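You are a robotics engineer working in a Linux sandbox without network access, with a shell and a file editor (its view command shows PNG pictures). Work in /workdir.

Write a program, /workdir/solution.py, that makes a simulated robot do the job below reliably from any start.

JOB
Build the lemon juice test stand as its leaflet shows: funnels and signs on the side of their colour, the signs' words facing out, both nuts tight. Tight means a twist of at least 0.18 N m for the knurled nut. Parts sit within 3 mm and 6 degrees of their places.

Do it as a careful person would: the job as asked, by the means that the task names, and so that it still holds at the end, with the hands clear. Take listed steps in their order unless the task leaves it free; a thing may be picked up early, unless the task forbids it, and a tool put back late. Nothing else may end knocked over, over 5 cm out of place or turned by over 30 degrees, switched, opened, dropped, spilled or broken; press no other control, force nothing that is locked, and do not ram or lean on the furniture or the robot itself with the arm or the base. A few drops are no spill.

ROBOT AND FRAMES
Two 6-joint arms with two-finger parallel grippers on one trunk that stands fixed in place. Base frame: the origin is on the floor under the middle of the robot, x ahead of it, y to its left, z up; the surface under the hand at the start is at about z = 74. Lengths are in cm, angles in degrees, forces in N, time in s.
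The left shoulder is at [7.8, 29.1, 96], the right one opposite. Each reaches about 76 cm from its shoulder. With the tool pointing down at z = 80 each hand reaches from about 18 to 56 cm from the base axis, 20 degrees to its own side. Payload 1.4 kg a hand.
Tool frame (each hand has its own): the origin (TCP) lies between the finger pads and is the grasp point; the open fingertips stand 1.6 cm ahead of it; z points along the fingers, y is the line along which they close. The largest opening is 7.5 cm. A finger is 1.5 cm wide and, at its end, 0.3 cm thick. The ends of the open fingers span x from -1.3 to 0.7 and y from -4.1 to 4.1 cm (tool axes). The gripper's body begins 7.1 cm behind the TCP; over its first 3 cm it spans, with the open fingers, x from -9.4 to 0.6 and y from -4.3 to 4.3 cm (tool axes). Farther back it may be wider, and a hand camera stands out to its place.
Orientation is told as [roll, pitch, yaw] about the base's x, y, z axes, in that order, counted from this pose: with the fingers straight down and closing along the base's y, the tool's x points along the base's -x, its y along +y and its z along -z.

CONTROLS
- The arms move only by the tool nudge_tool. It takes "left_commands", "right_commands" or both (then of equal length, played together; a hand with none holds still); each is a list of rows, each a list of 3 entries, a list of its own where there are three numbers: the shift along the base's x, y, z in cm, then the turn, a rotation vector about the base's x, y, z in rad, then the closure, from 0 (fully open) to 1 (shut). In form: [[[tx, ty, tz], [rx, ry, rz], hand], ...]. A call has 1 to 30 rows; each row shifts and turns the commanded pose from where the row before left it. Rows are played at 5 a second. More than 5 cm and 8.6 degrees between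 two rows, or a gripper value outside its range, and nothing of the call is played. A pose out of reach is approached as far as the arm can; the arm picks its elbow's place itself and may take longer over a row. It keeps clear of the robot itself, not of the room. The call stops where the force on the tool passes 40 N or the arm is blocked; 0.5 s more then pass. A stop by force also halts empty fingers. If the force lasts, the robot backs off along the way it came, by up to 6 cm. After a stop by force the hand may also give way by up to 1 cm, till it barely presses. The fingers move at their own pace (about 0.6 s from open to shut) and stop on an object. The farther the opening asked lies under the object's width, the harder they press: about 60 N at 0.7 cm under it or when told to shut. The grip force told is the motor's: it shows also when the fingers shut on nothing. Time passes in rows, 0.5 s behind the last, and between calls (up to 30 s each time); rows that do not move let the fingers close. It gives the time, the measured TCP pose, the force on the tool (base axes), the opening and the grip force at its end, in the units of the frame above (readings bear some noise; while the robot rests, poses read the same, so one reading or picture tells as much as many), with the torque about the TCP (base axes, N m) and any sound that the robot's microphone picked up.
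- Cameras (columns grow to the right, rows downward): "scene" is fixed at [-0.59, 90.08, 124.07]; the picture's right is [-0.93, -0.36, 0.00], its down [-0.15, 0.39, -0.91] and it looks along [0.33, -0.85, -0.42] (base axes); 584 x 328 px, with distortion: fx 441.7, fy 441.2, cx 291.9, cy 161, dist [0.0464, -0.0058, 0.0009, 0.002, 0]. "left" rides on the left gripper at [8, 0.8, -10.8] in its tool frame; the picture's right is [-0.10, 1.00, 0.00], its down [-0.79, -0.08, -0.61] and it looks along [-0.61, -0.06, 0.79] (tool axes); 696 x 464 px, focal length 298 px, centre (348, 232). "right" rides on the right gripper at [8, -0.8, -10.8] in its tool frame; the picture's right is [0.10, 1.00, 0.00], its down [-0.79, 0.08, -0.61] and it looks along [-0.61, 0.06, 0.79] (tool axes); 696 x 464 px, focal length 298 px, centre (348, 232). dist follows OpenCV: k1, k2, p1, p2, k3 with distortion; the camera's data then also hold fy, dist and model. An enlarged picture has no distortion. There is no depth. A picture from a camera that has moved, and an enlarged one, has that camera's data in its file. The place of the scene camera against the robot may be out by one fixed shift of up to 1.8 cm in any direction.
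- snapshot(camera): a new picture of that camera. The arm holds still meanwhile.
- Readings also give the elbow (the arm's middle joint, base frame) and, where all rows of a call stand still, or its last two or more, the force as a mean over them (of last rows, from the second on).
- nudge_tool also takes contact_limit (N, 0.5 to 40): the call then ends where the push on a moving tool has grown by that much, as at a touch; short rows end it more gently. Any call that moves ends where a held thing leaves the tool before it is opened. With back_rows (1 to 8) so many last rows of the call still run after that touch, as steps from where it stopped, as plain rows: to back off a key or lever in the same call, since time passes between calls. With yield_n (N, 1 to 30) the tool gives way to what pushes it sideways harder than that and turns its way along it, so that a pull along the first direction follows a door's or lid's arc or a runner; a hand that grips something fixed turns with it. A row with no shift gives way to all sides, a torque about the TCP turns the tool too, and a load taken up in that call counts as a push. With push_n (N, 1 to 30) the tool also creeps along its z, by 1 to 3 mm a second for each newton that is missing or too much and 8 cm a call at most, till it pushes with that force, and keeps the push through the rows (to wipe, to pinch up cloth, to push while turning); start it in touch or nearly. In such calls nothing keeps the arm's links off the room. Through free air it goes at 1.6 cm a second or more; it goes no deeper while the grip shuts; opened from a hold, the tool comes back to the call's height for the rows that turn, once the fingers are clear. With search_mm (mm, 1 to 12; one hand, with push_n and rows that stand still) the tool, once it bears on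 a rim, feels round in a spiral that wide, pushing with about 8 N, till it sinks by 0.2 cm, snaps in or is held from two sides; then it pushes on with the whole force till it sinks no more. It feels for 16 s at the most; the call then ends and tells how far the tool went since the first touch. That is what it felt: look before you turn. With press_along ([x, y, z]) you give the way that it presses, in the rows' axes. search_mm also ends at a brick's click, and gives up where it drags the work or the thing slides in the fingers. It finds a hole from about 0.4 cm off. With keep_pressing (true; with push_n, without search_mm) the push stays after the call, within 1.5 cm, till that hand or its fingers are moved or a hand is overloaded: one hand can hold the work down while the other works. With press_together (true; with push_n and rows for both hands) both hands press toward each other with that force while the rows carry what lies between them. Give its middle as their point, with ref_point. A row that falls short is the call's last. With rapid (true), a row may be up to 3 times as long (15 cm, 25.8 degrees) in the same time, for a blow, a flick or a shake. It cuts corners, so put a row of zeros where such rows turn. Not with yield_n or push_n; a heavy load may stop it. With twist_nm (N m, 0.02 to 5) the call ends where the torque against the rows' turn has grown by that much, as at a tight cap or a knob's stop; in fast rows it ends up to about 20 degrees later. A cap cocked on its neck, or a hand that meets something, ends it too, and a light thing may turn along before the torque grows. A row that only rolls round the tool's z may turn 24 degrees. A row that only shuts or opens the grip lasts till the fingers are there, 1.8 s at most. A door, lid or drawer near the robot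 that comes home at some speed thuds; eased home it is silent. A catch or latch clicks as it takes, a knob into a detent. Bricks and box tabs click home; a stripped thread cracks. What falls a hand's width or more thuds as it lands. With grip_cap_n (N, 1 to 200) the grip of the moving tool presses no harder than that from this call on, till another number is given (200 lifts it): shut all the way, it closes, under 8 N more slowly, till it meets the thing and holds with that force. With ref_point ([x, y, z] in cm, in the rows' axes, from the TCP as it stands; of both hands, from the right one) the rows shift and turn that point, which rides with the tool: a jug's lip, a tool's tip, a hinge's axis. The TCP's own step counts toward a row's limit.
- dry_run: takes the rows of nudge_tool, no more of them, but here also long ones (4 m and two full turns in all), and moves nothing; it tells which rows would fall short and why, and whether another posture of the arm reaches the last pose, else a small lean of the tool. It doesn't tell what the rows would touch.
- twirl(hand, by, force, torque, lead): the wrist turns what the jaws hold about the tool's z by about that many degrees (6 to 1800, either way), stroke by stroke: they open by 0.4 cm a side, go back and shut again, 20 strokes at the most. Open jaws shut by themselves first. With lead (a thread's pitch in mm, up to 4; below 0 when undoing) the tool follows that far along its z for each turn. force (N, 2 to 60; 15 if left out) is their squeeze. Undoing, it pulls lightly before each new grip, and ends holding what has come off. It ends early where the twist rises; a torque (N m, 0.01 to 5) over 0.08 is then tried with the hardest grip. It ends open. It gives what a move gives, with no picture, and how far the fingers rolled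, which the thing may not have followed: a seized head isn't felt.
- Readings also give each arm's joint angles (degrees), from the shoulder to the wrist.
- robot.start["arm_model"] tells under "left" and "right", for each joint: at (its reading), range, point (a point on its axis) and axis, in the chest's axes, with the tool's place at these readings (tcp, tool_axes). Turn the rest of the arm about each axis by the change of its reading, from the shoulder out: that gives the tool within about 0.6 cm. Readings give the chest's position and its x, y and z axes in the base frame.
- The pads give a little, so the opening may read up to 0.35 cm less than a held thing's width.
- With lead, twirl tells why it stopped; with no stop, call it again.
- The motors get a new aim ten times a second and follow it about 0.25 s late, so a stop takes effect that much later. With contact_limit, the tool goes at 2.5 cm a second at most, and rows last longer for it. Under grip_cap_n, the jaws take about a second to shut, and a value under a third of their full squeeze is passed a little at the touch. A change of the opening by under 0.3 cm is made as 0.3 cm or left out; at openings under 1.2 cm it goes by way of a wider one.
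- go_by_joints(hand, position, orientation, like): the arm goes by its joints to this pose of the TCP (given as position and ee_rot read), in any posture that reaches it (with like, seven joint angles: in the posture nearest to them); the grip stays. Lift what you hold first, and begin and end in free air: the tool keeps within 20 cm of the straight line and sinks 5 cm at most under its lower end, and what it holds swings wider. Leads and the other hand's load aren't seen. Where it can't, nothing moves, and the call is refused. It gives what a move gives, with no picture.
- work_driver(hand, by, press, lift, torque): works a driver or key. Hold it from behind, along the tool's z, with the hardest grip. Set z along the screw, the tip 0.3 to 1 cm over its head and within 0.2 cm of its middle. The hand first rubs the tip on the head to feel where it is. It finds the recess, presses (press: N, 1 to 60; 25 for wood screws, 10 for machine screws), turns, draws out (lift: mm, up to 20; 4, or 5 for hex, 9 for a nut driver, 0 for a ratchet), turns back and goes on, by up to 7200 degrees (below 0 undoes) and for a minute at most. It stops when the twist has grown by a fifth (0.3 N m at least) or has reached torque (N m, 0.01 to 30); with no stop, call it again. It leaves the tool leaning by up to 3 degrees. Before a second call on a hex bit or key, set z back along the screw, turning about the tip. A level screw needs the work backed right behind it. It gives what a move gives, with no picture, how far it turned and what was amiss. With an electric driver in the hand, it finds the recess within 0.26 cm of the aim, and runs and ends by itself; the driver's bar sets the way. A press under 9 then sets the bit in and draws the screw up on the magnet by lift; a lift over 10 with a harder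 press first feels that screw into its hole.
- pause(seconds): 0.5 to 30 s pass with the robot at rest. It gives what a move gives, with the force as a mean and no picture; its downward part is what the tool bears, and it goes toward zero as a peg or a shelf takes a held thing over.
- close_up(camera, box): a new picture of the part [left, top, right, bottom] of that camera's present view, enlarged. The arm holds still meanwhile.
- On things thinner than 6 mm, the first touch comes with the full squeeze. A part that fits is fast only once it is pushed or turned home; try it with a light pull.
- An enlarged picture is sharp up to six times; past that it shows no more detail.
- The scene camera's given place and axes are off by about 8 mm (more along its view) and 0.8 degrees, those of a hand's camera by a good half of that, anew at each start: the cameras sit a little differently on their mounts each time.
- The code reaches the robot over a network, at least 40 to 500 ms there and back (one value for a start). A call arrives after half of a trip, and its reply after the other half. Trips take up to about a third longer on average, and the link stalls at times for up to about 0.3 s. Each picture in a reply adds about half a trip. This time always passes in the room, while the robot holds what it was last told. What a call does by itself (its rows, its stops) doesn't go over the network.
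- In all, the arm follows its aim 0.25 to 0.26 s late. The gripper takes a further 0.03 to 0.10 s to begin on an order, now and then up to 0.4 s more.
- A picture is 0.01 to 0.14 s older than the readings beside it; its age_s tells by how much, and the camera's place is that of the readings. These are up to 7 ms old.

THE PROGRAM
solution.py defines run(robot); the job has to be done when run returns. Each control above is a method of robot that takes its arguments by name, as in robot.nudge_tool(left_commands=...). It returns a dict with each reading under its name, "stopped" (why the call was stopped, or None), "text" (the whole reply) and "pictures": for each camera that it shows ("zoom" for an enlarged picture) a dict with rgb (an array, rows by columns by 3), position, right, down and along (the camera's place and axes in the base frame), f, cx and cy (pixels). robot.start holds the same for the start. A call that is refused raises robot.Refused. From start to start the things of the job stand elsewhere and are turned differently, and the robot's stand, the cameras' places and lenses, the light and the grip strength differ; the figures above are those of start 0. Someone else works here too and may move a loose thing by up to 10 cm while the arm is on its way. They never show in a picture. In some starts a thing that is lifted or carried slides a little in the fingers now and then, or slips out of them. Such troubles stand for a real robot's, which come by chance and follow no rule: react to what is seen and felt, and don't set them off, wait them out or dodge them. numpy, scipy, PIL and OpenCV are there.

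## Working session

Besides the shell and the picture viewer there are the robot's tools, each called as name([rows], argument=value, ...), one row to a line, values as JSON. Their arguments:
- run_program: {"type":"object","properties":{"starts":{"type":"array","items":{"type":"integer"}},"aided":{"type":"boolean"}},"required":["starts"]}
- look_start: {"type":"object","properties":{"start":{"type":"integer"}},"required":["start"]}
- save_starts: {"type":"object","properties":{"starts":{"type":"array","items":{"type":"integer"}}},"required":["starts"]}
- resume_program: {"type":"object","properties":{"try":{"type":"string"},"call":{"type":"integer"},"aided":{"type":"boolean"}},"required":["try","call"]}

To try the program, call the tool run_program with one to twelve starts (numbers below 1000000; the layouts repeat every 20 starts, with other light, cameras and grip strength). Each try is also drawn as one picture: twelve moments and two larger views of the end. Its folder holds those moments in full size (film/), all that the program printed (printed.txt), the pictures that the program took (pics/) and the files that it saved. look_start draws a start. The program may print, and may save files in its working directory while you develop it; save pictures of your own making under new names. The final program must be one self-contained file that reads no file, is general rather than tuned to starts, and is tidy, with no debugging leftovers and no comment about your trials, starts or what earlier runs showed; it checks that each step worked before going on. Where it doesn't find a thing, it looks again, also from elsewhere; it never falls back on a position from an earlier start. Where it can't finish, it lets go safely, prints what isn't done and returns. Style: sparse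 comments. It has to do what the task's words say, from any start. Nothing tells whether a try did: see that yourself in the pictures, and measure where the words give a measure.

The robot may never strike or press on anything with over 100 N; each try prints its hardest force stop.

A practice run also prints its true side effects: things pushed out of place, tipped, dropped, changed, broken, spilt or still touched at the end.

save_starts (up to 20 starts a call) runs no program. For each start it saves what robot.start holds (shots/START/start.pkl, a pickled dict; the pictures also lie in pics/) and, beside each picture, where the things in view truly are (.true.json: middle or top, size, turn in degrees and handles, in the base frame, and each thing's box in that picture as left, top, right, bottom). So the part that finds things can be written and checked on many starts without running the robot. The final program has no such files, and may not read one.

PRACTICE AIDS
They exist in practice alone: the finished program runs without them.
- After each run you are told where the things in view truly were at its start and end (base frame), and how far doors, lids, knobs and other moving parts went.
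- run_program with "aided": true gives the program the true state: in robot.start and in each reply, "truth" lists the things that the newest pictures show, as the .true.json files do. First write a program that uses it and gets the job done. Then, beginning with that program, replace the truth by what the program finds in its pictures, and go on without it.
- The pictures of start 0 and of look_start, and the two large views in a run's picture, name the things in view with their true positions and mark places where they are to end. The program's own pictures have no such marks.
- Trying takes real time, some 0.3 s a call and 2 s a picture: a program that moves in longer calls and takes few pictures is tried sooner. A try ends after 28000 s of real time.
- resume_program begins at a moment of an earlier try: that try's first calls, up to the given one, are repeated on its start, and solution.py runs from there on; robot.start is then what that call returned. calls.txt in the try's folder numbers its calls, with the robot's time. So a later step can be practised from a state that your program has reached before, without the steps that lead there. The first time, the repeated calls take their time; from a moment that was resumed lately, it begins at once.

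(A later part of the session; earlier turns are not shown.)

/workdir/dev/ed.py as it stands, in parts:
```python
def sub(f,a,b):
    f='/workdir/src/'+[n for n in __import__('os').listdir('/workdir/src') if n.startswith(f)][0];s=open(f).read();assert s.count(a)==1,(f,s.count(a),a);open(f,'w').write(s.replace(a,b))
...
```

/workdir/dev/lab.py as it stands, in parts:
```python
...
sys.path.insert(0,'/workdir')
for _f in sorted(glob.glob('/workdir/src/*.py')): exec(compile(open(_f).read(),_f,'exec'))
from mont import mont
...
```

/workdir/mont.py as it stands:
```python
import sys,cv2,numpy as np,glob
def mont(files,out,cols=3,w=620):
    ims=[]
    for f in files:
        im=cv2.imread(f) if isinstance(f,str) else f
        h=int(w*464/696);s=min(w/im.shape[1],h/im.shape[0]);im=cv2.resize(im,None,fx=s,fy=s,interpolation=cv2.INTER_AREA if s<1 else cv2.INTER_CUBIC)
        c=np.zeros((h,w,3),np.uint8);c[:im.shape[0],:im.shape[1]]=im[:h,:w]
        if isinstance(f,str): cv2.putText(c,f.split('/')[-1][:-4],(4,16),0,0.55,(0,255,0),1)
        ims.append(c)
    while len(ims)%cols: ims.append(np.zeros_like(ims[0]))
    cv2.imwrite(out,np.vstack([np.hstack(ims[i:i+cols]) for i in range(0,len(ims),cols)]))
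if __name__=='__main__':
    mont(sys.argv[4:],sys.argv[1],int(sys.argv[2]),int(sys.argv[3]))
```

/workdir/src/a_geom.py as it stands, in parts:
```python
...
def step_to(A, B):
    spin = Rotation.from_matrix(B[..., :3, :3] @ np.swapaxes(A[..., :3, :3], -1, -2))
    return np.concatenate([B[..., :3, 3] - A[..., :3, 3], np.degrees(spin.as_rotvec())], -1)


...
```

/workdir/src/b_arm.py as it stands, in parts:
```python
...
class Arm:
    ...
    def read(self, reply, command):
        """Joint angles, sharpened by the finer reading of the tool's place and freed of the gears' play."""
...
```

```bash
cd /workdir && cat src/h_plan.py src/i_survey.py
```

```text
# ---------------------------------------------------------------- choosing grasps

TILTS = (-30, -15, 0, 7, 14, 21, 28, 35, 42, 49, 56, 63)
BACK_OFF, STAND_OFF = 4.0, 9.0
AIR = (shift(*np.transpose([(31, 0, 101), (37, 0, 105)]))[:, None] @ np.block([
    [Rotation.random(2500, random_state=0).as_matrix(), np.zeros((2500, 3, 1))],
    [np.zeros((2500, 1, 3)), np.ones((2500, 1, 1))]])).reshape(-1, 4, 4)


class Grasp:
    """A tool pose in a part's frame, the opening to come with, and the width between the pads."""

    def __init__(self, pose, opening, width, cost=0.0):
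        self.pose, self.opening, self.width, self.cost = pose, opening, width, cost


def pinch(x, y, tips, depth, heading, tilt):
    """The tool pose with the fingertips down at the height tips, and their last stretch centred on x, y."""
    face = grid(np.arange(-3, 0.61, 0.05), [0], np.arange(-1, 1.61, 0.05))
    face = apply(pointing(0, tilt), face[face[:, 0] >= finger_back(face[:, 2])])
    low = face[:, 2].min()
    ahead = face[face[:, 2] < low + depth, 0].mean() if tilt else 0.0
    return standing(x, y, tips, heading) @ shift(-ahead, 0, -low) @ pointing(0, tilt)


def make_grasps():
    def family(places, tips, depth, opening, width, cost=0.0, tilts=TILTS, best=None):
        level = {tilt: pinch(0, 0, tips, depth, 0, tilt) for tilt in tilts}
        return [Grasp(standing(x, y, 0, heading) @ level[tilt], opening, width, cost + (best is not None) * max(0, (best or 0) - tilt) / 10)
                for x, y, heading in places for tilt in tilts]

    def centred(step, first=0):
        return [(0, 0, heading) for heading in range(first, 360, step)]

    rim = [(4.08 * np.sin(np.radians(a)), -4.08 * np.cos(np.radians(a)), a + side)
           for a in range(45, 316, 15) for side in (0, 180)]
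    along = [(x, 0, heading) for x in (-1.6, 0, 1.6) for heading in (0, 180)]
    by_foot = [Grasp(shift(z=4.6) @ turn(Y, 180) @ g.pose, g.opening, g.width)
               for g in family(along, 3.1, 1.5, 2.2, 0.4, tilts=(0, 21, 42, 49))]
    return dict(
        sign=family(centred(180, 90), 2.3, 1.8, 7.5, 5.6) + family(centred(180), 2.7, 1.8, 2.2, 0.4, 1.5) + by_foot,
        glass=family(centred(15), 4.8, 1.8, 6.4, 4.3),
        post=family(centred(90), 7.5, 1.8, 3.8, 1.8),
        bridge=family(centred(180, 90), 0.3, 0.9, 7.5, 6.9, tilts=TILTS[2:]),
        nut=family(centred(15), 0.3, 1.2, 4.4, 2.55),
        funnel=family(rim, 4.55, 0.8, 2.2, 0.45, 1.0) + family([(0, -5.4, 90), (0, -5.4, 270)], 4.0, 1.4, 3.2, 1.4, best=35),
        sieve=family(centred(90), 1.6, 1.4, 3.2, 1.36),
        cone=family(centred(15), 0.8, 1.2, 6.4, 4.45))


GRASPS = make_grasps()


def effort(arm, tools, moves, easy_tilt=50):
    """How awkward these tool poses are, with the moves (lift, back) that go with them; inf where out of reach."""
    q = arm.joints(tools)
    room = leeway(q)
    able = room > 1
    for lift, back in moves:
        room[able] = np.minimum(room[able], leeway(arm.joints(shift(z=lift) @ tools[able] @ shift(z=-back))))
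    tilt = 180 - lean_of(tools)
    cost = 4 / np.maximum(room, 1) + (tilt / easy_tilt) ** 2 + (q[..., 4] / 60) ** 2 + (q[..., 5] / 150) ** 2 + (q[..., 0] / 90) ** 4
    return np.where(room > 1.5, cost, np.inf)


def passing_costs(givers, takers):
    """For each pair of grasps the cost of handing over from one to the other; inf where the hands would touch."""
    def gaps(holding, coming):
        balls = np.array([np.vstack([hand_balls(0, g.opening) - [0, 0, back, 0, 0] for back in (0, 1.5, 4, STAND_OFF)]) for g in coming])
        points = apply(np.array([g.pose for g in coming]), balls[..., :3])
        sizes = balls[..., 3] + 1.0 * (1 - balls[..., 4])
        return np.array([np.min([solid.distance(apply(inv(T), points)) - sizes
                                 for solid, T in hand_solids(g.pose, g.width) + [(CAMERA, g.pose)]], (0, 2)) for g in holding])

    gap = np.minimum(gaps(givers, takers), gaps(takers, givers).T)
    facing = np.array([g.pose[:3, 2] for g in givers]) @ np.array([g.pose[:3, 2] for g in takers]).T
    return np.where(gap > 0.45, 5 + facing + 0.7 / np.maximum(gap, 0.1), np.inf)


def meeting(room, part, arm, grasp, offers):
    """A pose in the air at which one arm holds the part and the other has one of the offered poses at it."""
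    poses, moves = AIR @ shift(z=-part.shape.height / 2), [(0, STAND_OFF)]
    cost = effort(arm, poses @ grasp.pose, moves, 120)
    poses, cost = poses[np.isfinite(cost)], cost[np.isfinite(cost)]
    cost = cost[:, None] + effort(arm.mate, poses[:, None] @ np.array([g.pose for g in offers]), moves, 120)
    for n, k in zip(*np.unravel_index(np.argsort(cost, axis=None)[:min(40, np.isfinite(cost).sum())], cost.shape)):
        gap, balls = 4, []
        for hand, g in ((arm, grasp), (arm.mate, offers[k])):
            q = hand.joints(poses[n] @ g.pose @ shift(z=[0, -STAND_OFF]))
            gap = min(gap, room.clearance(hand, q, g.opening, without=[part]).min())
            balls.append(room.balls(hand, q[:1], g.opening))
        (a, size_a), (b, size_b) = balls
        apart, links = norm(a[0, :, None] - b[0]) - size_a[:, None] - size_b, len(LINK_SIZES)
        if gap > TRAVEL_GAP and min(apart[:links].min(), apart[:, :links].min()) > 3:
            return poses[n], offers[k]
    return None


class Planner:
    """Seeks the easiest way to take a part to one of the goals, by way of the table or the other hand if need be.

    A hold is an arm with a grasp; cost rates each hold at each pose: the part's own, the goals and the stops."""

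    def __init__(self, room, part, goals):
        self.room, self.part, self.holder = room, part, room.holder(part)
        self.grasps = list(GRASPS[part.kind])
        if self.holder:
            self.grasps.append(Grasp(inv(self.holder.load[1]), self.holder.grasp.opening, self.holder.grasp.width))
        self.held, self.own = np.array([g.pose for g in self.grasps]), np.array([g.cost for g in self.grasps])
        self.moves, self.checked, self.meetings = [(lift_for(part), 0), (0, BACK_OFF)], set(), {}
        self.poses, self.first_stop = np.array([part.pose, *goals]), 1 + len(goals)
        self.cost = self.rate(self.poses)
        self.passing = np.full((2, len(self.grasps), len(self.grasps)), np.inf)

    def rate(self, poses):
        tools = poses[:, None] @ self.held
        cost = np.stack([effort(arm, tools, self.moves) + self.own / 2 for arm in self.room.arms], 1)
        for arm, tool in self.part.setbacks:
            near = (norm(tools[..., :3, 3] - tool[:3, 3]) < 3) & ((tools[..., :3, :3] * tool[:3, :3]).sum((-1, -2)) > 2.95)
            cost[:, self.room.arms.index(arm)] += 3 * near
        return cost

    def cheapest(self, changes):
        """The best series of steps (how, pose's index, arm, grasp), each but the last leading to a new hold."""
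        cost, count = self.cost, len(self.grasps)
        have = cost[0].copy()
        if self.holder:
            have[:] = np.inf
            have[self.room.arms.index(self.holder), -1] = 0
        trails = {hold: [] if self.holder else [("pick", 0, *hold)] for hold in np.ndindex(have.shape)}
        best = np.inf, []
        for left in range(changes, -1, -1):
            total = have + cost[1:self.first_stop]
            n, a, g = np.unravel_index(total.argmin(), total.shape)
            if total[n, a, g] < best[0]:
                best = total[n, a, g], trails[a, g] + [("seat", n + 1, a, g)]
            if not left:
                return best
            put = (have + cost).reshape(len(cost), -1)
            put[:self.first_stop] = np.inf
            by_table, by_air = put.min(1)[:, None, None] + cost + 3, (have[:, :, None] + self.passing)[::-1]
            further = {}
            for a, g in trails:
                n, giver = by_table[:, a, g].argmin(), by_air[a, :, g].argmin()
                if by_table[n, a, g] < by_air[a, giver, g]:
                    before = divmod(put[n].argmin(), count)
                    further[a, g] = trails[before] + [("table", n, *before), ("pick", n, a, g)]
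                else:
                    further[a, g] = trails[1 - a, giver] + [("air", giver, a, g)]
            have, trails = np.minimum(by_table.min(0), by_air.min(1)), further
            have[:, len(GRASPS[self.part.kind]):] = np.inf

    def holds_up(self, how, n, a, g):
        """Strikes what would touch something in this step; tells if there was nothing new to check."""
        arm = self.room.arms[a]
        if how == "air":
            if (n, a, g) not in self.meetings:
                self.meetings[n, a, g] = meeting(self.room, self.part, arm.mate, self.grasps[n], [self.grasps[g]])
            if self.meetings[n, a, g] is None:
                self.passing[1 - a, n, g] = np.inf
            return self.meetings[n, a, g] is not None
        if (n, a) in self.checked:
            return True
        self.checked.add((n, a))
        least = np.where(np.arange(len(self.grasps)) < len(GRASPS[self.part.kind]), 0.85, 0.5)
        for opening in {grasp.opening for grasp in self.grasps}:
            for lift, back in [(0, 0)] + self.moves:
                which = np.flatnonzero(np.isfinite(self.cost[n, a]) & [grasp.opening == opening for grasp in self.grasps])
                if len(which):
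                    q = arm.joints(shift(z=lift) @ self.poses[n] @ self.held[which] @ shift(z=-back))
                    self.cost[n, a, which[self.room.clearance(arm, q, opening, without=[self.part]) < least[which]]] = np.inf
        return False

    def search(self, changes):
        while True:
            total, steps = self.cheapest(changes)
            if all([self.holds_up(*step) for step in steps]):
                return total, steps

    def steps(self):
        """A list of (how, arm, grasp, the part's pose)."""
        if self.part.kind == "nut":
            self.cost[1:] += (180 - lean_of(self.poses[1:, None] @ self.held))[:, None] / 4
        total, steps = self.search(0)
        stops = free_poses(self.room, self.part) if total > 5 and self.part.kind != "sign" else []
        if stops:
            self.poses, self.cost = np.vstack([self.poses, stops]), np.vstack([self.cost, self.rate(np.array(stops))])
            total, steps = self.search(2)
        if total > (8 if self.part.kind == "sign" else 100):
            self.passing[:] = passing_costs(self.grasps, self.grasps)
            total, steps = self.search(4)
        if not steps:
            raise NoWay(f"no grasp gets the {self.part.name} to its place")
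        self.total = total #dev
        return [(how, self.room.arms[a], self.grasps[g], self.meetings[n, a, g][0] if how == "air" else self.poses[n])
                for how, n, a, g in steps]


def lift_for(part):
    return dict(sign=3.0, post=3.6).get(part.kind, max(2.5, DEPTH[part.kind] + 1.4))


def turned(pose, period, step=15):
    return [pose @ turn(Z, angle) for angle in np.arange(0, 360, period or step)]


def free_poses(room, part, margin=2.2, keep_out=(), count=14):
    """Free places on the table for a part, well spread, in many headings."""
    front, _, right, left = room.table
    places = grid(np.arange(max(front, 22), 60, 1.5), np.arange(right, left, 1.5), [TABLE])
    yaws = np.arange(0, 360, 15) + yaw_of(part.pose)
    long = part.kind == "bridge"
    outline = grid(np.arange(-14, 15, 2), (-2.8, 0, 2.8), [0]) if long else ring(part.shape.radius, 0, 12)
    outline = np.vstack([outline, np.zeros(3)])
    poses = standing(*places.T[:, :, None], yaws[:12] if long else yaws[:1]).reshape(-1, 4, 4)
    points = apply(poses, outline)
    gap = np.minimum(points[..., 0] - front + 1.0, np.minimum(points[..., 1] - right, left - points[..., 1]) - 3).min(1)
    for solid, T in room.solids([part]) + room.fixtures + list(keep_out):
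        points[..., 2] = np.clip(apply(T, solid.corners)[:, 2].mean(), TABLE, TABLE + 5)
        gap = np.minimum(gap, solid.distance(apply(inv(T), points)).min(1))
    poses, gap = poses[gap > margin], gap[gap > margin]
    worth = np.minimum(gap, 5) - 0.15 * np.abs(poses[:, 0, 3] - 35) - 0.06 * np.abs(poses[:, 1, 3])
    found = []
    while len(found) < count * (4 if long else 1) and np.isfinite(worth).any():
        found.append(poses[worth.argmax()])
        d = step_to(found[-1], poses)
        worth[(norm(d[:, :2]) < 6) & (np.abs(d[:, 5]) < 20)] = -np.inf
    return [T for pose in found for T in turned(pose, 180 * long)]
# ---------------------------------------------------------------- the first look round

LOOSE = (("funnel", "red", 1), ("funnel", "blue", 1), ("cone", None, 2), ("sieve", None, 2), ("nut", None, 2), ("glass", None, 2))


def look_from(room, x, y, z, tilt):
    """Both hands go to a place high over the table, mirrored, and take a picture."""
    send({arm: arm.with_lead(arm.timed([arm.joints(shift(x, y * arm.side, z) @ pointing(0, tilt))], 3)) for arm in room.arms})
    return [room.look(arm) for arm in room.arms]


def calibrate_on_slab(room):
    views, sightings = [], []

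    def add(view):
        views.append(view)
        fit = slab_in(view)
        if fit:
            sightings.append((view, view.inverse @ fit.pose))

    for count, place in enumerate(((25, 27, 107, 0), (33, 25, 109, 25), (30, 18, 108, 12), (36, 20, 104, 20))):
        if count < 2 or len(sightings) < 2:
            for view in look_from(room, *place):
                add(view)
    if not sightings:
        raise Trouble("the slab is nowhere to be seen")
    slab = calibrate(room.arms, sightings, {})
    room.fixtures.append((block((slab[0, 3] + 4, 120), (-70, 70), (60, 108)), np.eye(4)))
    for arm in room.arms:
        room.park(arm.mate)
        for q in telling_postures(room, arm, slab, 7):
            room.travel(arm, q)
            add(room.look(arm))
    room.park(room.arms[1])
    own = {arm: [view for view in views if view.arm is arm] for arm in room.arms}
    slab = calibrate(room.arms, sightings, {arm: fingers_in(own[arm]) for arm in room.arms})
    say('calibrated', len(sightings), slab[:2, 3], yaw_of(slab), [a.errors for a in room.arms]) #dev
    for view in views:
        tool = view.arm.tool_at(view.posture)
        view.set_pose(tool @ view.arm.camera_mount())
        view.hands = hand_solids(tool, FULL_OPENING)
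    for arm in room.arms:
        arm.wood = wood_of(own[arm])
    return slab, views


def take_stock(room, slab, views):
    """Lists the parts that the views show; gives the fixtures, and tells if no part is missing."""
    room.table = front, back, right, left = find_table(views)
    area, top = (front + 0.5, min(back, front + 58), right + 1, left - 1), (front + 1, back - 1, right + 1, left - 1)
    room.parts = [Part("slab", slab)]
    walls = [(block((14, 130), ys, (60, 170)), np.eye(4)) for ys in ((right - 30, right), (left, left + 30))]
    leaflet = [(Solid(SHAPES["leaflet"].solids[0].corners * 1.04), find_leaflet(views, slab) @ shift(-0.5, 0, -0.3))]
    bridge = find_bridge(views, area, room.solids() + leaflet)
    if bridge is not None:
        room.parts.append(Part("bridge", bridge))
    for kind, colour, count in LOOSE:
        if kind == "sieve":
            rack = find_rack(views, area, room.solids() + leaflet)
            if rack is not None:
                room.parts += [Part("rack", rack)] + [Part(k, rack @ T, c) for k, c, T in rack_seats()]
        poses = find_loose(views, Part(kind, None, colour), area, top, room.solids() + leaflet, count)
        room.parts += [Part(kind, pose, colour) for pose in poses]
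    return walls + leaflet, len(room.parts) == 17


def survey(room):
    slab, views = calibrate_on_slab(room)
    rounds = (((-24, 18, 100, 0), (-24, 40, 100, 0), (-14, 38, 102, 14)), ((-30, 30, 102, -10), (-12, 20, 104, 25), (-10, 42, 104, 35)))
    for places in rounds:
        for ahead, y, z, tilt in places:
            views += look_from(room, np.clip(slab[0, 3] + ahead, 25, 42), y, z, tilt)
        fixtures, complete = take_stock(room, slab, views)
        if complete:
            break
    room.fixtures = fixtures
    say('stock', np.array(room.table), [(p.name, p.pose[:2, 3], round(float(yaw_of(p.pose)))) for p in room.parts]) #dev
```

```bash
cd /workdir && cat src/j_hands.py src/k_job.py dev/rec.py dev/n4.py mk.py
```

```text
# ---------------------------------------------------------------- taking and placing

GRIP_FORCE = dict(sign=25, glass=14, post=30, bridge=30, nut=25, funnel=30, sieve=25, cone=20)
# How far a part is inside what takes it.
DEPTH = dict(sign=1.0, glass=0.7, post=1.6, bridge=2.2, nut=0.4, funnel=2.4, sieve=1.0, cone=2.5)


def corners_of(part, pose=None):
    return apply(part.pose if pose is None else pose, np.vstack([s.corners for s in part.shape.solids]))


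def in_the_way(room, *parts):
    held = [s for arm in room.arms if arm.load and arm.load[0] not in parts for s in arm.load[0].solids(arm.tool @ arm.load[1])]
    return room.solids(parts) + held


def fit_standing(room, part, views, sideways=0.3, turning=1.5):
    spread = [sideways, sideways, 0.12, 0.4, 0.4, turning if part.shape.period else 0]
    fit = Fit(part.shape, upright(part.pose), spread, views, in_the_way(room, part))
    say('    see', part.name, round(fit.match, 2), round(fit.weakest, 2), fit.count, step_to(part.pose, fit.pose)) #dev
    return fit


def fit_held(room, arm, views, looseness=1.0):
    part, held = arm.load
    tool = arm.tool
    sigmas = np.array([0.12, 0.04, 0.12, 0.8, 2.0, 0.8]) * looseness
    fit = Fit(part.shape, tool @ held, spread_in(tool, tool @ held, sigmas), views, in_the_way(room, part))
    say('    held', part.name, round(fit.match, 2), round(fit.weakest, 2), fit.count, step_to(held, inv(tool) @ fit.pose)) #dev
    if fit.good:
        arm.load = part, inv(tool) @ fit.pose
    return fit if fit.good or looseness > 2 else fit_held(room, arm, views, 3.0)


def look_at_held(room, arm, looseness=1.0):
    return fit_held(room, arm, [room.look(arm, corners_of(arm.load[0], arm.tool @ arm.load[1]))], looseness)


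def close_on(arm, part, grasp, pose):
    held = inv(arm.tool) @ pose
    arm.grip(0, GRIP_FORCE[part.kind])
    say('    width', arm.width) #dev
    if not max(grasp.width - 0.6, 0.4 * grasp.width) < arm.width < grasp.width + 0.4:
        arm.grip(grasp.opening)
        arm.line(arm.tool @ shift(z=-BACK_OFF))
        raise Trouble(f"the fingers missed the {part.name}")
    arm.load, arm.grasp = (part, shift(y=-(held @ grasp.pose)[1, 3]) @ held), grasp


def find_again(room, arm, part):
    """Looks round the place where a part was last seen, from farther off each time."""
    x, y = part.pose[:2, 3]
    front, back, right, left = room.table
    top = front + 1, back - 1, right + 1, left - 1
    area = max(x - 15, front), min(x + 15, back), max(y - 15, right), min(y + 15, left)
    views, fixtures = [room.look(arm)], room.fixtures
    room.fixtures = fixtures + [(drum((13, 0), (13, part.shape.height)), standing(x, y))]
    try:
        q = room.viewpoints(arm, np.array([x, y, TABLE]), (28, 42))
        for bearing in (0, -40, 40):
            sight = np.array([x, y]) - (arm.tool_at(q) @ arm.mount)[:, :2, 3]
            turned_off = np.degrees(np.arctan2(sight[:, 1], sight[:, 0])) - bearing
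            room.travel(arm, q[(np.abs(turned_off) + 2 * np.abs(norm(sight) - 15)).argmin()])
            views.append(room.look(arm))
    finally:
        room.fixtures = fixtures
    solids = room.solids([part]) + fixtures[2:]
    poses = [find_bridge(views, area, solids)] if part.kind == "bridge" else find_loose(views, part, area, top, solids)
    if not poses or poses[0] is None:
        raise Trouble(f"the {part.name} is not to be found")
    part.pose = poses[0]
    say('    found again', part.pose[:2, 3]) #dev


def pick(room, arm, part, grasp):
    """Takes the part and lifts it, unless a closer look calls for another plan."""
    room.park(arm.mate)
    arm.opening = grasp.opening
    room.travel(arm, arm.joints(part.pose @ grasp.pose @ shift(z=-BACK_OFF)))
    view = room.look(arm, np.vstack([corners_of(part, shift(d, d) @ part.pose) for d in (-0.7, 0.7)]))
    fit = fit_standing(room, part, [view], 0.4, 25 if part.kind == "sieve" else 3)
    if not fit.good:
        return find_again(room, arm, part)
    change = step_to(part.pose, fit.pose)
    part.pose = upright(fit.pose)
    if abs(change[5]) > 6 or norm(change[:3]) > 1.2:
        return
    tool = part.pose @ grasp.pose
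    arm.follow(np.vstack([arm.straight(A, B) for A, B in ((arm.tool, tool @ shift(z=-3)), (tool @ shift(z=-3), tool))]), 1.0)
    say('    came', step_to(arm.tool, tool)) #dev
    arm.trim(tool, np.eye(4), 0.08, 4)
    if abs(arm.tool[2, 3] - tool[2, 3]) > 0.12:
        arm.sink(arm.tool[2, 3] - tool[2, 3], np.eye(4))
        say('    sank', step_to(arm.tool, tool)) #dev
    close_on(arm, part, grasp, part.pose)
    look_at_held(room, arm)
    arm.line(shift(z=lift_for(part)) @ arm.tool)
    look_at_held(room, arm, 0.6)


def hand_over(room, part, taker, grasp, pose):
    giver = taker.mate
    room.park(taker)
    room.travel(giver, giver.joints(pose @ inv(giver.load[1])))
    look_at_held(room, giver, 0.7)
    pose, taker.opening = giver.tool @ giver.load[1], grasp.opening
    room.travel(taker, taker.joints(pose @ grasp.pose @ shift(z=-STAND_OFF)))
    for back, doubt in ((3.5, 0.5), (1.5, 0.15), (0, 0.1)):
        view = room.look(taker, np.vstack([corners_of(part, shift(d, d, d) @ pose) for d in (-doubt, doubt)]))
        view.hands = hand_solids(taker.tool, taker.width) + hand_solids(pose @ inv(giver.load[1]), giver.width)
        fit = Fit(part.shape, pose, doubt * np.array([1, 1, 1, 4, 4, 4]), [view])
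        say('    offered', round(fit.match, 2), round(fit.weakest, 2), fit.count, step_to(pose, fit.pose)) #dev
        if not fit.good and back > 1:
            taker.line(pose @ grasp.pose @ shift(z=-STAND_OFF))
            raise Trouble(f"the {part.name} can't be made out in the other hand")
        pose = fit.pose if fit.good else pose
        taker.line(pose @ grasp.pose @ shift(z=-back), 0.8)
        say('    came', step_to(taker.tool, pose @ grasp.pose @ shift(z=-back))) #dev
    close_on(taker, part, grasp, pose)
    giver.load = None
    giver.grip(giver.grasp.opening)
    giver.line(giver.tool @ shift(z=-STAND_OFF))
    look_at_held(room, taker, 1.5)


def let_go(room, arm):
    part, held = arm.load
    arm.relax()
    part.pose = upright(arm.tool @ held)
    arm.load = None
    arm.grip(arm.grasp.opening)
    arm.line(arm.tool @ shift(z=-BACK_OFF))
    fit = fit_standing(room, part, [room.look(arm, corners_of(part))])
    if fit.good:
        part.pose = fit.pose
    return fit


def fit_support(room, support, views, shape=None, apart=(), looseness=1.0):
    guess = upright(support.pose) if looseness >= 1 else support.pose
    fit = Fit(shape or support.shape, guess, np.array([0.25, 0.25, 0.2, 0.6, 0.6, 0.7]) * looseness, views,
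              in_the_way(room, support, *apart))
    say('    base', support.name, round(fit.match, 2), round(fit.weakest, 2), fit.count, step_to(support.pose, fit.pose)) #dev
    if fit.good:
        support.pose = fit.pose
    return fit


def aim(room, arm, seat, yaw, looseness=0.4):
    """Looks at the held part and its seat together; gives the pose that the part is to have."""
    part, held = arm.load
    if part.kind == "bridge":
        posts = [seat.below("post", s) for s in (-1, 1)]
        views = [room.look(arm)] + [room.look(arm, apply(post.pose, ring(3, POST_TOP))) for post in posts]
        fit_held(room, arm, views, 0.7)
        fit_support(room, seat.support, views, SHAPES["frame"], posts, looseness)
        return seat.pose() @ turn(Z, yaw)
    views = [room.look(arm)] if seat.support.kind in ("slab", "bridge") else []
    views.append(room.look(arm, np.vstack([corners_of(part, arm.tool @ held), corners_of(part, seat.pose())])))
    fit_held(room, arm, views[-1:], 0.7)
    fit_support(room, seat.support, views, looseness=looseness)
    return seat.pose() @ turn(Z, yaw)


def insert(room, arm, seat, goal):
    part = arm.load[0]
    depth, yaw = DEPTH[part.kind], yaw_of(inv(seat.pose()) @ goal)
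    radius, entered = part.shape.radius if part.shape.period else 0.1, min(0.4, depth / 2)

    def tool_for(height):
        return shift(z=height) @ goal @ inv(arm.load[1])

    def height():
        return (arm.tool @ arm.load[1])[2, 3] - goal[2, 3]

    room.park(arm.mate)
    room.travel(arm, arm.joints(tool_for(depth + 1.4)))
    goal = aim(room, arm, seat, yaw, 1.0)
    for attempt in range(8):
        arm.line(tool_for(depth + 0.35), 0.8, free=not attempt)
        say('    came', step_to(goal, arm.tool @ arm.load[1])) #dev
        arm.trim(shift(z=depth) @ goal, arm.load[1], 0.07, 3, radius)
        goal = aim(room, arm, seat, yaw)
        arm.trim(shift(z=depth - 0.05) @ goal, arm.load[1], radius=radius)
        arm.sink(height() - depth + 0.6, arm.load[1])
        say('    probe', depth, step_to(goal, arm.tool @ arm.load[1])) #dev
        if height() > depth - entered:
            arm.wiggle(2.5, arm.load[1])
            say('    wiggle', step_to(goal, arm.tool @ arm.load[1])) #dev
        if height() < depth - entered:
            arm.line(shift(z=-height() - 0.2) @ arm.tool, 0.6, free=False)
            say('    down', step_to(goal, arm.tool @ arm.load[1])) #dev
            arm.wiggle(3, arm.load[1])
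        goal = aim(room, arm, seat, yaw)
        say('    seen', step_to(goal, arm.tool @ arm.load[1])) #dev
        truth(part.kind) #dev
        if height() < min(0.3, depth / 2):
            return
        arm.line(shift(z=depth + 0.8 - height()) @ arm.tool, 0.5, free=False)
    raise Trouble(f"the {part.name} does not go in")


def set_down(room, arm, pose):
    room.park(arm.mate)
    room.travel(arm, arm.joints(shift(z=2.5) @ pose @ inv(arm.load[1])))
    look_at_held(room, arm, 0.7)
    arm.line(shift(z=0.3) @ pose @ inv(arm.load[1]), 0.7)
    arm.line(shift(z=-0.3) @ pose @ inv(arm.load[1]), 0.5, free=False)
    say('    set', step_to(pose, arm.tool @ arm.load[1])) #dev
    let_go(room, arm)


# ---------------------------------------------------------------- the nuts

PITCH, THREAD, NUT_OPENING, TIGHTENING = 0.1, 0.6, 3.8, 0.3


def widest_sweep(room, nut):
    """The arm, the hold and the headings with which a nut can be turned farthest at a stroke."""
    headings, options = np.arange(-140, 141, 10.0), []
    for arm, tilt in itertools.product(room.arms, range(0, 50, 7)):
        hold = pinch(0, 0, 0.55, 1.0, 0, tilt)
        able = np.ones(len(headings), bool)
        for height in (-THREAD, 3.0):
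            q = arm.joints(standing(*nut.pose[:2, 3], nut.pose[2, 3] + height, headings) @ hold)
            able &= leeway(q) > 4
        able[able] = room.clearance(arm, q[able], NUT_OPENING, without=[nut]) > 1 if able.any() else False
        labels, count = ndimage.label(able)
        for run in (headings[labels == k + 1] for k in range(count)):
            span = min(np.ptp(run), 180)
            options.append((span - 1.5 * tilt, arm, hold, run.mean() + span / 2, span))
    if not options or max(option[4] for option in options) < 30:
        raise NoWay("the nut is out of reach")
    return max(options, key=lambda option: option[0])[1:]


def swing(arm, nut, hold, start, end, speed, press=0.0, **options):
    """Swings the hand round the nut's axis; gives the heading reached and the reply."""
    headings = np.linspace(start, end, int(abs(end - start) / 4) + 2)
    heights = nut.pose[2, 3] + np.minimum(headings - start, 0) * PITCH / 360
    path = arm.timed(arm.joints(standing(*nut.pose[:2, 3], heights, headings) @ hold)[1:], speed)
    push = np.array([arm.bracing(np.array([0, 0, -press]), np.eye(4), q) for q in path])
    reply = arm.send(arm.with_lead(path) + push, **options)
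    return end + wrap(yaw_of(arm.tool @ inv(hold)) - end), reply


def screw_on(room, seat):
    """Runs a nut down its stud stroke by stroke, then tightens it."""
    nut = seat.part
    arm, hold, start, span = widest_sweep(room, nut)

    def gap():
        views = [room.look(arm), room.look(arm, corners_of(nut))]
        fit_support(room, seat.support, views)
        fit = fit_standing(room, nut, views[1:])
        if not fit.good:
            raise Trouble("the nut is not on its stud")
        nut.pose = upright(fit.pose)
        truth('nut') #dev
        return step_to(seat.pose(), nut.pose)[Z] + THREAD

    def stroke(angle, speed, grip, twist, press=0.0):
        arm.grip(0, grip)
        heading, reply = swing(arm, nut, hold, start, start - angle, speed, press, twist_nm=twist)
        if not reply["stopped"]:
            idling.append(reply[arm.name + "_torque"][Z])
        say('   stroke', round(start - heading), arm.width, reply[arm.name + '_torque']) #dev
        arm.relax()
        arm.grip(NUT_OPENING)
        nut.pose = shift(z=(heading - start) * PITCH / 360) @ nut.pose
        swing(arm, nut, hold, heading, start, 5)
        return "torque" in (reply["stopped"] or "")

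    def tighten():
        """Turns in short steps till the wrist reads enough more than it did while the nut ran free."""
        arm.grip(0, 60)
        heading, torque = start, 0
        while torque < TIGHTENING and heading > start - span + 8:
            _, reply = swing(arm, nut, hold, heading, heading - 8, 1.5)
            heading -= 8
            torque = reply[arm.name + "_torque"][Z] - np.median(idling)
            say('   tighten', start - heading, round(torque, 2), arm.width); truth('nut') #dev
        arm.relax()
        arm.grip(NUT_OPENING)
        return torque >= TIGHTENING

    idling = [0.1]
    room.park(arm.mate)
    arm.opening = NUT_OPENING
    room.travel(arm, arm.joints(standing(*nut.pose[:3, 3] + [0, 0, 3], start) @ hold))
    gap()
    arm.line(standing(*nut.pose[:3, 3], start) @ hold)
    for count in range(int(360 * 10 / span)):
        if count % 3 == 0:
            left = gap()
            say('   gap', left) #dev
        if stroke(span, 5, 15, 0.2, 1.5 * (left > THREAD - 0.15)) and gap() < 0.15:
            if tighten():
                arm.line(shift(z=3) @ arm.tool)
                return
            swing(arm, nut, hold, yaw_of(arm.tool @ inv(hold)), start, 5)
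    raise Trouble("the nut does not get tight")
# ---------------------------------------------------------------- the job

class Seat:
    """A place in the stand: on top of its supports, at an offset in the first one's frame."""

    def __init__(self, room, kind, side):
        self.room, self.kind, self.side = room, kind, side
        self.colour = ("red" if side > 0 else "blue") if kind in ("sign", "funnel") else kind
        self.part = None

    def below(self, kind, side=None):
        return next(s.part for s in self.room.seats if s.kind == kind and side in (None, s.side))

    @property
    def support(self):
        if self.kind in ("nut", "funnel"):
            return self.below("bridge")
        if self.kind in ("sieve", "cone"):
            return self.below("funnel" if self.kind == "sieve" else "sieve", self.side)
        return self.room.parts[0]

    def pose(self):
        slab, T, s = self.room.parts[0].pose, self.support.pose, self.side
        if self.kind in ("nut", "funnel"):
            T = T @ turn(Z, 180 * (abs(yaw_of(inv(slab) @ T)) > 90))
        x, y, rim = dict(
            sign=(SLOT_X, SLOT_Y, SLAB_TOP), glass=(RING_X, ROW_Y, SLAB_TOP), post=(SOCKET_X, ROW_Y, SLAB_TOP),
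            bridge=(0, ROW_Y, SLAB_TOP - DEPTH["post"] + POST_TOP), nut=(SOCKET_X, 0, POST_TOP - POST_WOOD),
            funnel=(RING_X, 0, BRIDGE_TOP), sieve=(0, 0, FUNNEL_TOP), cone=(0, 0, 3.2))[self.kind]
        T = T @ shift(s * x, y, rim - DEPTH[self.kind])
        return standing(*T[:3, 3], yaw_of(slab)) if self.kind == "sieve" else T


def step_on(room, part, goals, seat=None):
    """Takes the next step toward one of the goals, in a seat or on the table; tells if the part is there."""
    steps = Planner(room, part, goals).steps()
    how, arm, grasp, pose = steps[0]
    say(room.robot.t, len(room.robot.log), part.name, [(h, a.name, round(180 - lean_of(g.pose)), T[:2, 3]) for h, a, g, T in steps]) #dev
    try:
        if how == "pick":
            pick(room, arm, part, grasp)
        elif how == "air":
            hand_over(room, part, arm, grasp, pose)
        elif how == "table" or not seat:
            set_down(room, arm, pose)
        else:
            insert(room, arm, seat, pose)
            let_go(room, arm)
            say('    result', step_to(seat.pose(), part.pose)); truth(part.kind) #dev
    except Dropped:
        arm = room.holder(part)
        say('    DROP', (arm.tool @ arm.load[1])[:3, 3]); truth(part.kind) #dev
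        part.pose, arm.load = standing(*(arm.tool @ arm.load[1])[:2, 3]), None
        arm.grip(FULL_OPENING)
        find_again(room, arm, part)
        return False
    except Trouble as trouble:
        say('    TROUBLE', trouble) #dev
        part.setbacks.append((arm, pose @ grasp.pose))
        return False
    return how == "seat"


def make_way(room, part, goals):
    """Moves aside the nearest loose part that keeps the hands from this one."""
    parts = room.parts
    loose = [p for p in parts if p is not part and not p.done and p.kind not in ("slab", "rack", "sign")]
    loose.sort(key=lambda p: norm(p.pose[:2, 3] - part.pose[:2, 3]))
    for count, other in enumerate(loose[:4]):
        room.parts = [p for p in parts if p not in loose[:count + 1]]
        try:
            Planner(room, part, goals).steps()
        except NoWay:
            continue
        finally:
            room.parts = parts
        places = free_poses(room, other, keep_out=[(drum((20, 0), (20, 9)), upright(part.pose))])
        if places and any(step_on(room, other, places) for _ in range(8)):
            return
    raise Trouble(f"no grasp gets the {part.name} to its place")


def fill(room, seat):
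    free = [p for p in room.parts if (p.kind, p.colour) == (seat.kind, seat.colour) and not p.done]
    part = min(free, key=lambda p: norm(p.pose[:2, 3] - seat.pose()[:2, 3]))
    for _ in range(20):
        goals = turned(seat.pose(), part.shape.period)
        try:
            if step_on(room, part, goals, seat):
                part.done, seat.part = True, part
                return
        except NoWay:
            make_way(room, part, goals)
    raise Trouble(f"the {part.name} could not be put in its place")


def build(room):
    for seat in room.seats:
        if seat.part is None:
            fill(room, seat)
            if seat.kind == "nut":
                screw_on(room, seat)
            checkpoint(room, f'{seat.kind}{seat.side}') #dev


def run(robot):
    room = Room(robot)
    survey(room)
    room.seats = [Seat(room, kind, side) for kind in ("sign", "glass", "post", "bridge", "nut", "funnel", "sieve", "cone")
                  for side in ((0,) if kind == "bridge" else (1, -1))]
    checkpoint(room, 'survey') #dev
    build(room)
import pickle, time, base64, zlib, traceback, io
np.set_printoptions(precision=2, suppress=True, linewidth=220)
def say(*a):
    print(*[str(x).replace('array(','').replace('np.float64','') for x in a],file=open('say.txt','a'))
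class Rec:
    def __init__(s,robot,base=0):
        s._r=robot;s.start=robot.start;s.Refused=robot.Refused;s.log=[None]*base+[('start',{},s.strip(robot.start))];s.t=0;s.views=[]
    def strip(s,r):
        r=dict(r)
        if 'pictures' in r: r['pictures']={k:{a:b for a,b in p.items() if a!='rgb'} for k,p in r['pictures'].items()}
        return r
    def __getattr__(s,name):
        if name.startswith('__'): raise AttributeError(name)
        def f(**kw):
            try: r=getattr(s._r,name)(**kw)
            except s.Refused as e:
                s.log.append((name,kw,{'refused':str(e)}));say('   REFUSED',len(s.log)-1,e);raise
            s.log.append((name,kw,s.strip(r)));s.t=r.get('time_s',s.t);s.last=r
            if r.get('stopped'): say('   STOP',len(s.log)-1,r['stopped'])
            for l in r.get('text','').split('\n'):
                if 'sound' in l or 'heard' in l: say('   SOUND',len(s.log)-1,l)
            return r
        return f
    def save(s): pickle.dump(s.log,open('log.pkl','wb'))
class _P(pickle.Pickler):
    def persistent_id(s,o):
        if isinstance(o,type) and globals().get(o.__name__) is o and o.__module__==Room.__module__: return ('c',o.__name__)
        if type(o).__name__=='Rec': return ('r',)
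        if isinstance(o,Shape):
            for k,v in SHAPES.items():
                if v is o: return ('s',k)
def dumps(o):
    b=io.BytesIO();_P(b).dump(o);return b.getvalue()
def loads(data,robot):
    class U(pickle.Unpickler):
        def persistent_load(s,p): return robot if p[0]=='r' else globals()[p[1]] if p[0]=='c' else SHAPES[p[1]]
    return U(io.BytesIO(data)).load()
class Halt(BaseException): pass
STOP_AT=None;STATE=None
def checkpoint(room,name):
    n=len(room.robot.log)-1
    open(f'ck_{n:04d}_{name}.pkl','wb').write(dumps(room));say('CK',n,name,room.robot.t,round(time.time()-T0))
    if name==STOP_AT: raise Halt()
T0=time.time()
_Fit=Fit
class Fit(_Fit):
    def __init__(s,shape,guess,spread,views,others=(),*a,**k):
        super().__init__(shape,guess,spread,views,others,*a,**k)
        kind=[n for n,v in SHAPES.items() if v is shape]
        if kind and REC and all(hasattr(v,'call') for v in views):
            with open('fits.pkl','ab') as f: f.write(dumps(dict(kind=kind[0],guess=guess,spread=s.spread,pose=s.pose,match=s.match,others=[(o.corners,T) for o,T in others],views=[dict(call=v.call,f=v.f,centre=v.centre,pose=v.pose,hands=[(o.corners,T) for o,T in v.hands]) for v in views])))
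_look=Room.look
def _looked(room,arm,points=None):
    v=_look(room,arm,points);v.call=len(room.robot.log)-1;cv2.imwrite(f'p{v.call}.png',v.rgb[:,:,::-1]);return v
Room.look=_looked
REC=None
_run=run
def run(robot):
    global REC
    REC=r=Rec(robot,STATE[0] if STATE else 0)
    try:
        if STATE: resumed(loads(zlib.decompress(base64.b64decode(STATE[1])),r))
        else: _run(r)
    except Halt: pass
    except Exception:
        say(traceback.format_exc());print(traceback.format_exc()[-600:])
    finally: r.save()
def truth(*names):
    for l in REC.log[:-6:-1]:
        if l and l[2].get('truth'):
            T=l[2]['truth'];T=T['things'] if isinstance(T,dict) and 'things' in T else T
            say('    TRUE',[tuple(v for k,v in t.items() if k not in('box','size','foot_top_z')) for t in T if any(n in t['name'] for n in names)]);return
def fresh(room):
    room.arms[0].mate,room.arms[1].mate=room.arms[::-1]
    for p in room.parts: p.shape=SHAPES[p.kind]
    for a in room.arms:
        if not hasattr(a,'gain'): a.gain,a.bias,a.threshold=np.ones(6),np.zeros(6),np.full((2,6),1.35)
def resumed(room): fresh(room);build(room)
_build=build
def build(room):
    room.seats=[s for s in room.seats if s.kind in ('sign','glass','post')]
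    _build(room)
"""python3 mk.py [final] [stop=NAME] [from=RUN:CALL[:START]] [extra.py]"""
import sys,glob,base64,zlib,re
src=''.join(open(f).read() for f in sorted(glob.glob('src/*.py')))
if 'final' in sys.argv:
    src=''.join(l for l in src.splitlines(True) if not l.rstrip().endswith('#dev')).rstrip()+'\n'
else:
    src+='\n'+open('dev/rec.py').read()
    for a in sys.argv[1:]:
        if a.startswith('stop='): src+=f'STOP_AT={a[5:]!r}\n'
        elif a.startswith('from='):
            r,c,*s=a[5:].split(':');f=glob.glob(f'runs/{int(r):03d}_start{s[0] if s else "*"}/ck_{int(c):04d}_*.pkl')[0];print(f)
            src+=f'STATE=({int(c)},{base64.b64encode(zlib.compress(open(f,"rb").read()))!r})\n'
        else: src+=open(a).read()
compile(src,'solution.py','exec');open('solution.py','w').write(src)
```

```bash
cd /workdir && python3 - <<'E'
exec(open('/workdir/dev/ed.py').read())
sub('a_', '''    spin = Rotation.from_matrix(B[..., :3, :3] @ np.swapaxes(A[..., :3, :3], -1, -2))
    return np.concatenate([B[..., :3, 3] - A[..., :3, 3], np.degrees(spin.as_rotvec())], -1)''','''    way = B[..., :3, 3] - A[..., :3, 3]
    spin = Rotation.from_matrix((B[..., :3, :3] @ np.swapaxes(A[..., :3, :3], -1, -2)).reshape(-1, 3, 3))
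    return np.concatenate([way, np.degrees(spin.as_rotvec()).reshape(way.shape)], -1)''')
E
for f in src/*.py; do tail -c1 $f | xxd | cut -c1-14; done; cat dev/ed.py; cat /tmp/t5.py; python3 -c "import pyflakes" ; ls shots/0
```

```text
def sub(f,a,b):
    f='/workdir/src/'+[n for n in __import__('os').listdir('/workdir/src') if n.startswith(f)][0];s=open(f).read();assert s.count(a)==1,(f,s.count(a),a);open(f,'w').write(s.replace(a,b))
def between(f,a,z,b):
    """replaces from the start of a up to the start of z (None: end of file)"""
    f='/workdir/src/'+[n for n in __import__('os').listdir('/workdir/src') if n.startswith(f)][0];s=open(f).read();assert s.count(a)==1,(f,s.count(a),a);i=s.index(a);j=s.index(z,i+1) if z else len(s);open(f,'w').write(s[:i]+b+s[j:])
exec(open('/workdir/dev/lab.py').read())
say=lambda *a:None
def setup(i):
    r=Fake();r.start=pickle.load(open(f'shots/{i}/start.pkl','rb'));room=Room(r);P=true_parts(i);P.sort(key=lambda p:p.kind!='slab');room.parts=P
    b=[p for p in P if p.colour=='blue' and p.kind=='sign'][0];P.append(Part('rack',b.pose@shift(-4.4,3.15,-1.4)))
    slab=P[0];room.table=(slab.pose[0,3]-27,100,-53,56);room.fixtures=[(SHAPES['leaflet'].solids[0],standing(slab.pose[0,3]+11,slab.pose[1,3]-3))]
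    room.fixtures=[f for f in room.fixtures if min(f[0].distance(apply(inv(f[1]),p.pose[:3,3]+[0,0,2]))-p.shape.radius for p in P if p.kind!='slab')>0]
    room.seats=[Seat(room, kind, side) for kind in ("sign", "glass", "post", "bridge", "nut", "funnel", "sieve", "cone") for side in ((0,) if kind == "bridge" else (1, -1))]
    return room
if __name__=='__main__':
  for i in map(int,sys.argv[1:]):
    room=setup(i);out=[]
    for seat in room.seats:
        t=time.time();T=seat.pose();p=min([p for p in room.parts if (p.kind,p.colour)==(seat.kind,seat.colour) and not p.done],key=lambda p:norm(p.pose[:2,3]-T[:2,3]))
        try:
            P=Planner(room,p,turned(T,p.shape.period));pl=P.steps()
            if len(pl)>2 or P.total>4.5: out.append(f'{p.name}{seat.side} {P.total:.1f} {time.time()-t:.0f}s '+' '.join(f'{h[0]}{a.name[0].upper()}{180-lean_of(g.pose):.0f}/{leeway(a.joints(P_@g.pose)):.0f}' for h,a,g,P_ in pl))
        except Trouble as e: out.append(f'!!! {e}')
        p.pose=T;p.done=True;seat.part=p
    print(i,'\n    '.join(out),flush=True)
pics
start.pklbash: xxd: command not found
bash: xxd: command not found
bash: xxd: command not found
bash: xxd: command not found
bash: xxd: command not found
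bash: xxd: command not found
bash: xxd: command not found
bash: xxd: command not found
bash: xxd: command not found
bash: xxd: command not found
bash: xxd: command not found
Traceback (most recent call last):
  File "<string>", line 1, in <module>
    import pyflakes
ModuleNotFoundError: No module named 'pyflakes'
```

```bash
cd /workdir && cat dev/lab.py | head -60; python3 - <<'E'
import glob
for f in sorted(glob.glob('/workdir/src/*.py')): print(f, repr(open(f).read()[-3:]))
E
```

```text
import sys,glob,os,pickle,time
sys.path.insert(0,'/workdir')
for _f in sorted(glob.glob('/workdir/src/*.py')): exec(compile(open(_f).read(),_f,'exec'))
from mont import mont
from lay import things
np.set_printoptions(precision=2,suppress=True,linewidth=200)
class Fake: pass
def rundir(n,s=None): return glob.glob(f'/workdir/runs/{int(n):03d}_start{"*" if s is None else s}')[0]
def survey_data(d,cal=True):
    r=Fake();r.start=pickle.load(open(d+'/log.pkl','rb'))[0][2];room=Room(r);A={a.name:a for a in room.arms};V=[]
    for p in pickle.load(open(d+'/views.pkl','rb')):
        a=A[p['arm']];a.q=a.command=p['posture'];V.append(View(p,a,[]))
    def repose():
        for v in V: T=v.arm.tool_at(v.posture);v.set_pose(T@v.arm.camera_mount());v.hands=hand_solids(T,7.5)
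    repose()
    if os.path.exists(d+'/cal.pkl'): S,F=pickle.load(open(d+'/cal.pkl','rb'))
    else:
        S=[(i,v.inverse@f.pose) for i,v in enumerate(V[:18]) for f in [slab_in(v)] if f];F={a.name:fingers_in([v for v in V if v.arm is a]) for a in room.arms}
        pickle.dump((S,F),open(d+'/cal.pkl','wb'))
    S=[(V[i],T) for i,T in S];F={A[k]:f for k,f in F.items()}
    slab=calibrate(room.arms,S,F);repose()
    return room,V,S,F,slab
def overlay(view,shape,T,E=None,size=420,pad=15,col=(0,255,0)):
    if E is None:
        eye=apply(inv(T),view.eye);E=shape.outline(eye)
        for s in shape.solids: E=E[~s.hides(eye,E[:,:3],-.04)]
    u=view.project(apply(T,E[:,:3]));lo=u.min(0)-pad;hi=u.max(0)+pad;k=min(size*1.5/(hi-lo)[0],size/(hi-lo)[1]);c=(lo+hi)/2
    o=np.array([size*.75,size/2])-c*k
    im=cv2.warpAffine((255*(view.rgb[:,:,::-1]/255.)**.75).astype(np.uint8),np.array([[k,0,o[0]],[0,k,o[1]]]),(int(size*1.5),size),flags=cv2.INTER_CUBIC)
    for p in u*k+o: cv2.circle(im,(int(p[0]*16),int(p[1]*16)),14,col,-1,cv2.LINE_AA,4)
    return im
KIND={'marble slab':'slab','funnel bridge':'bridge','square post':'post','test glass':'glass','knurled nut':'nut','pip sieve':'sieve','reamer cone':'cone','post holder':'rack'}
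def true_parts(i,slab=None,T=None):
    out=[]
    for t in (T or things(i%20)):
        n=t['name'];k=KIND.get(n) or n.split()[1];P=standing(t['centre'][0],t['centre'][1],t['foot_top_z'][0],t['yaw'])
        if k=='funnel': P=P@shift(y=.95)
        out.append(Part(k,P,None if n in KIND else n.split()[0]))
    if slab is not None:
        D=slab@inv([p for p in out if p.kind=='slab'][0].pose)
        for p in out: p.pose=D@p.pose
    return out
import io
def fits(d):
    class U(pickle.Unpickler):
        def persistent_load(s,p): return None if p[0]=='r' else globals()[p[1]] if p[0]=='c' else SHAPES[p[1]]
    f=open(d+'/fits.pkl','rb');out=[]
    while True:
        try: out.append(U(f).load())
        except EOFError: return out
def ck(d,call):
    class U(pickle.Unpickler):
        def persistent_load(s,p): return None if p[0]=='r' else globals()[p[1]] if p[0]=='c' else SHAPES[p[1]]
    return U(open(glob.glob(f'{d}/ck_{call:04d}_*')[0],'rb')).load()
def view_of(d,v):
    V=View.__new__(View);f=f'{d}/p{v["call"]}.png'
    V.rgb=cv2.imread(f)[:,:,::-1].copy();V.size=np.array(V.rgb.shape[1::-1]);V.f=v['f'];V.centre=v['centre'];V.set_pose(v['pose']);V.hands=[(Solid(c),T) for c,T in v['hands']];V.call=v['call'];return V
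def refit(d,F,**k): return Fit(SHAPES[F['kind']],F['guess'],k.pop('spread',F['spread']),[view_of(d,v) for v in F['views']],[(Solid(c),T) for c,T in F['others']],**k)
def show(d,calls,out='v/a.png',cols=3,w=620):
    """pictures with the visible edge samples of all fits made on them"""
/workdir/src/a_geom.py '\n\n\n'
/workdir/src/b_arm.py 'y\n\n'
/workdir/src/c_shapes.py '\n\n\n'
/workdir/src/d_vision.py '\n\n\n'
/workdir/src/e_room.py '\n\n\n'
/workdir/src/f_calib.py '\n\n\n'
/workdir/src/g_find.py '\n\n\n'
/workdir/src/h_plan.py ')]\n'
/workdir/src/i_survey.py 'ev\n'
/workdir/src/j_hands.py '")\n'
/workdir/src/k_job.py 'm)\n'
```

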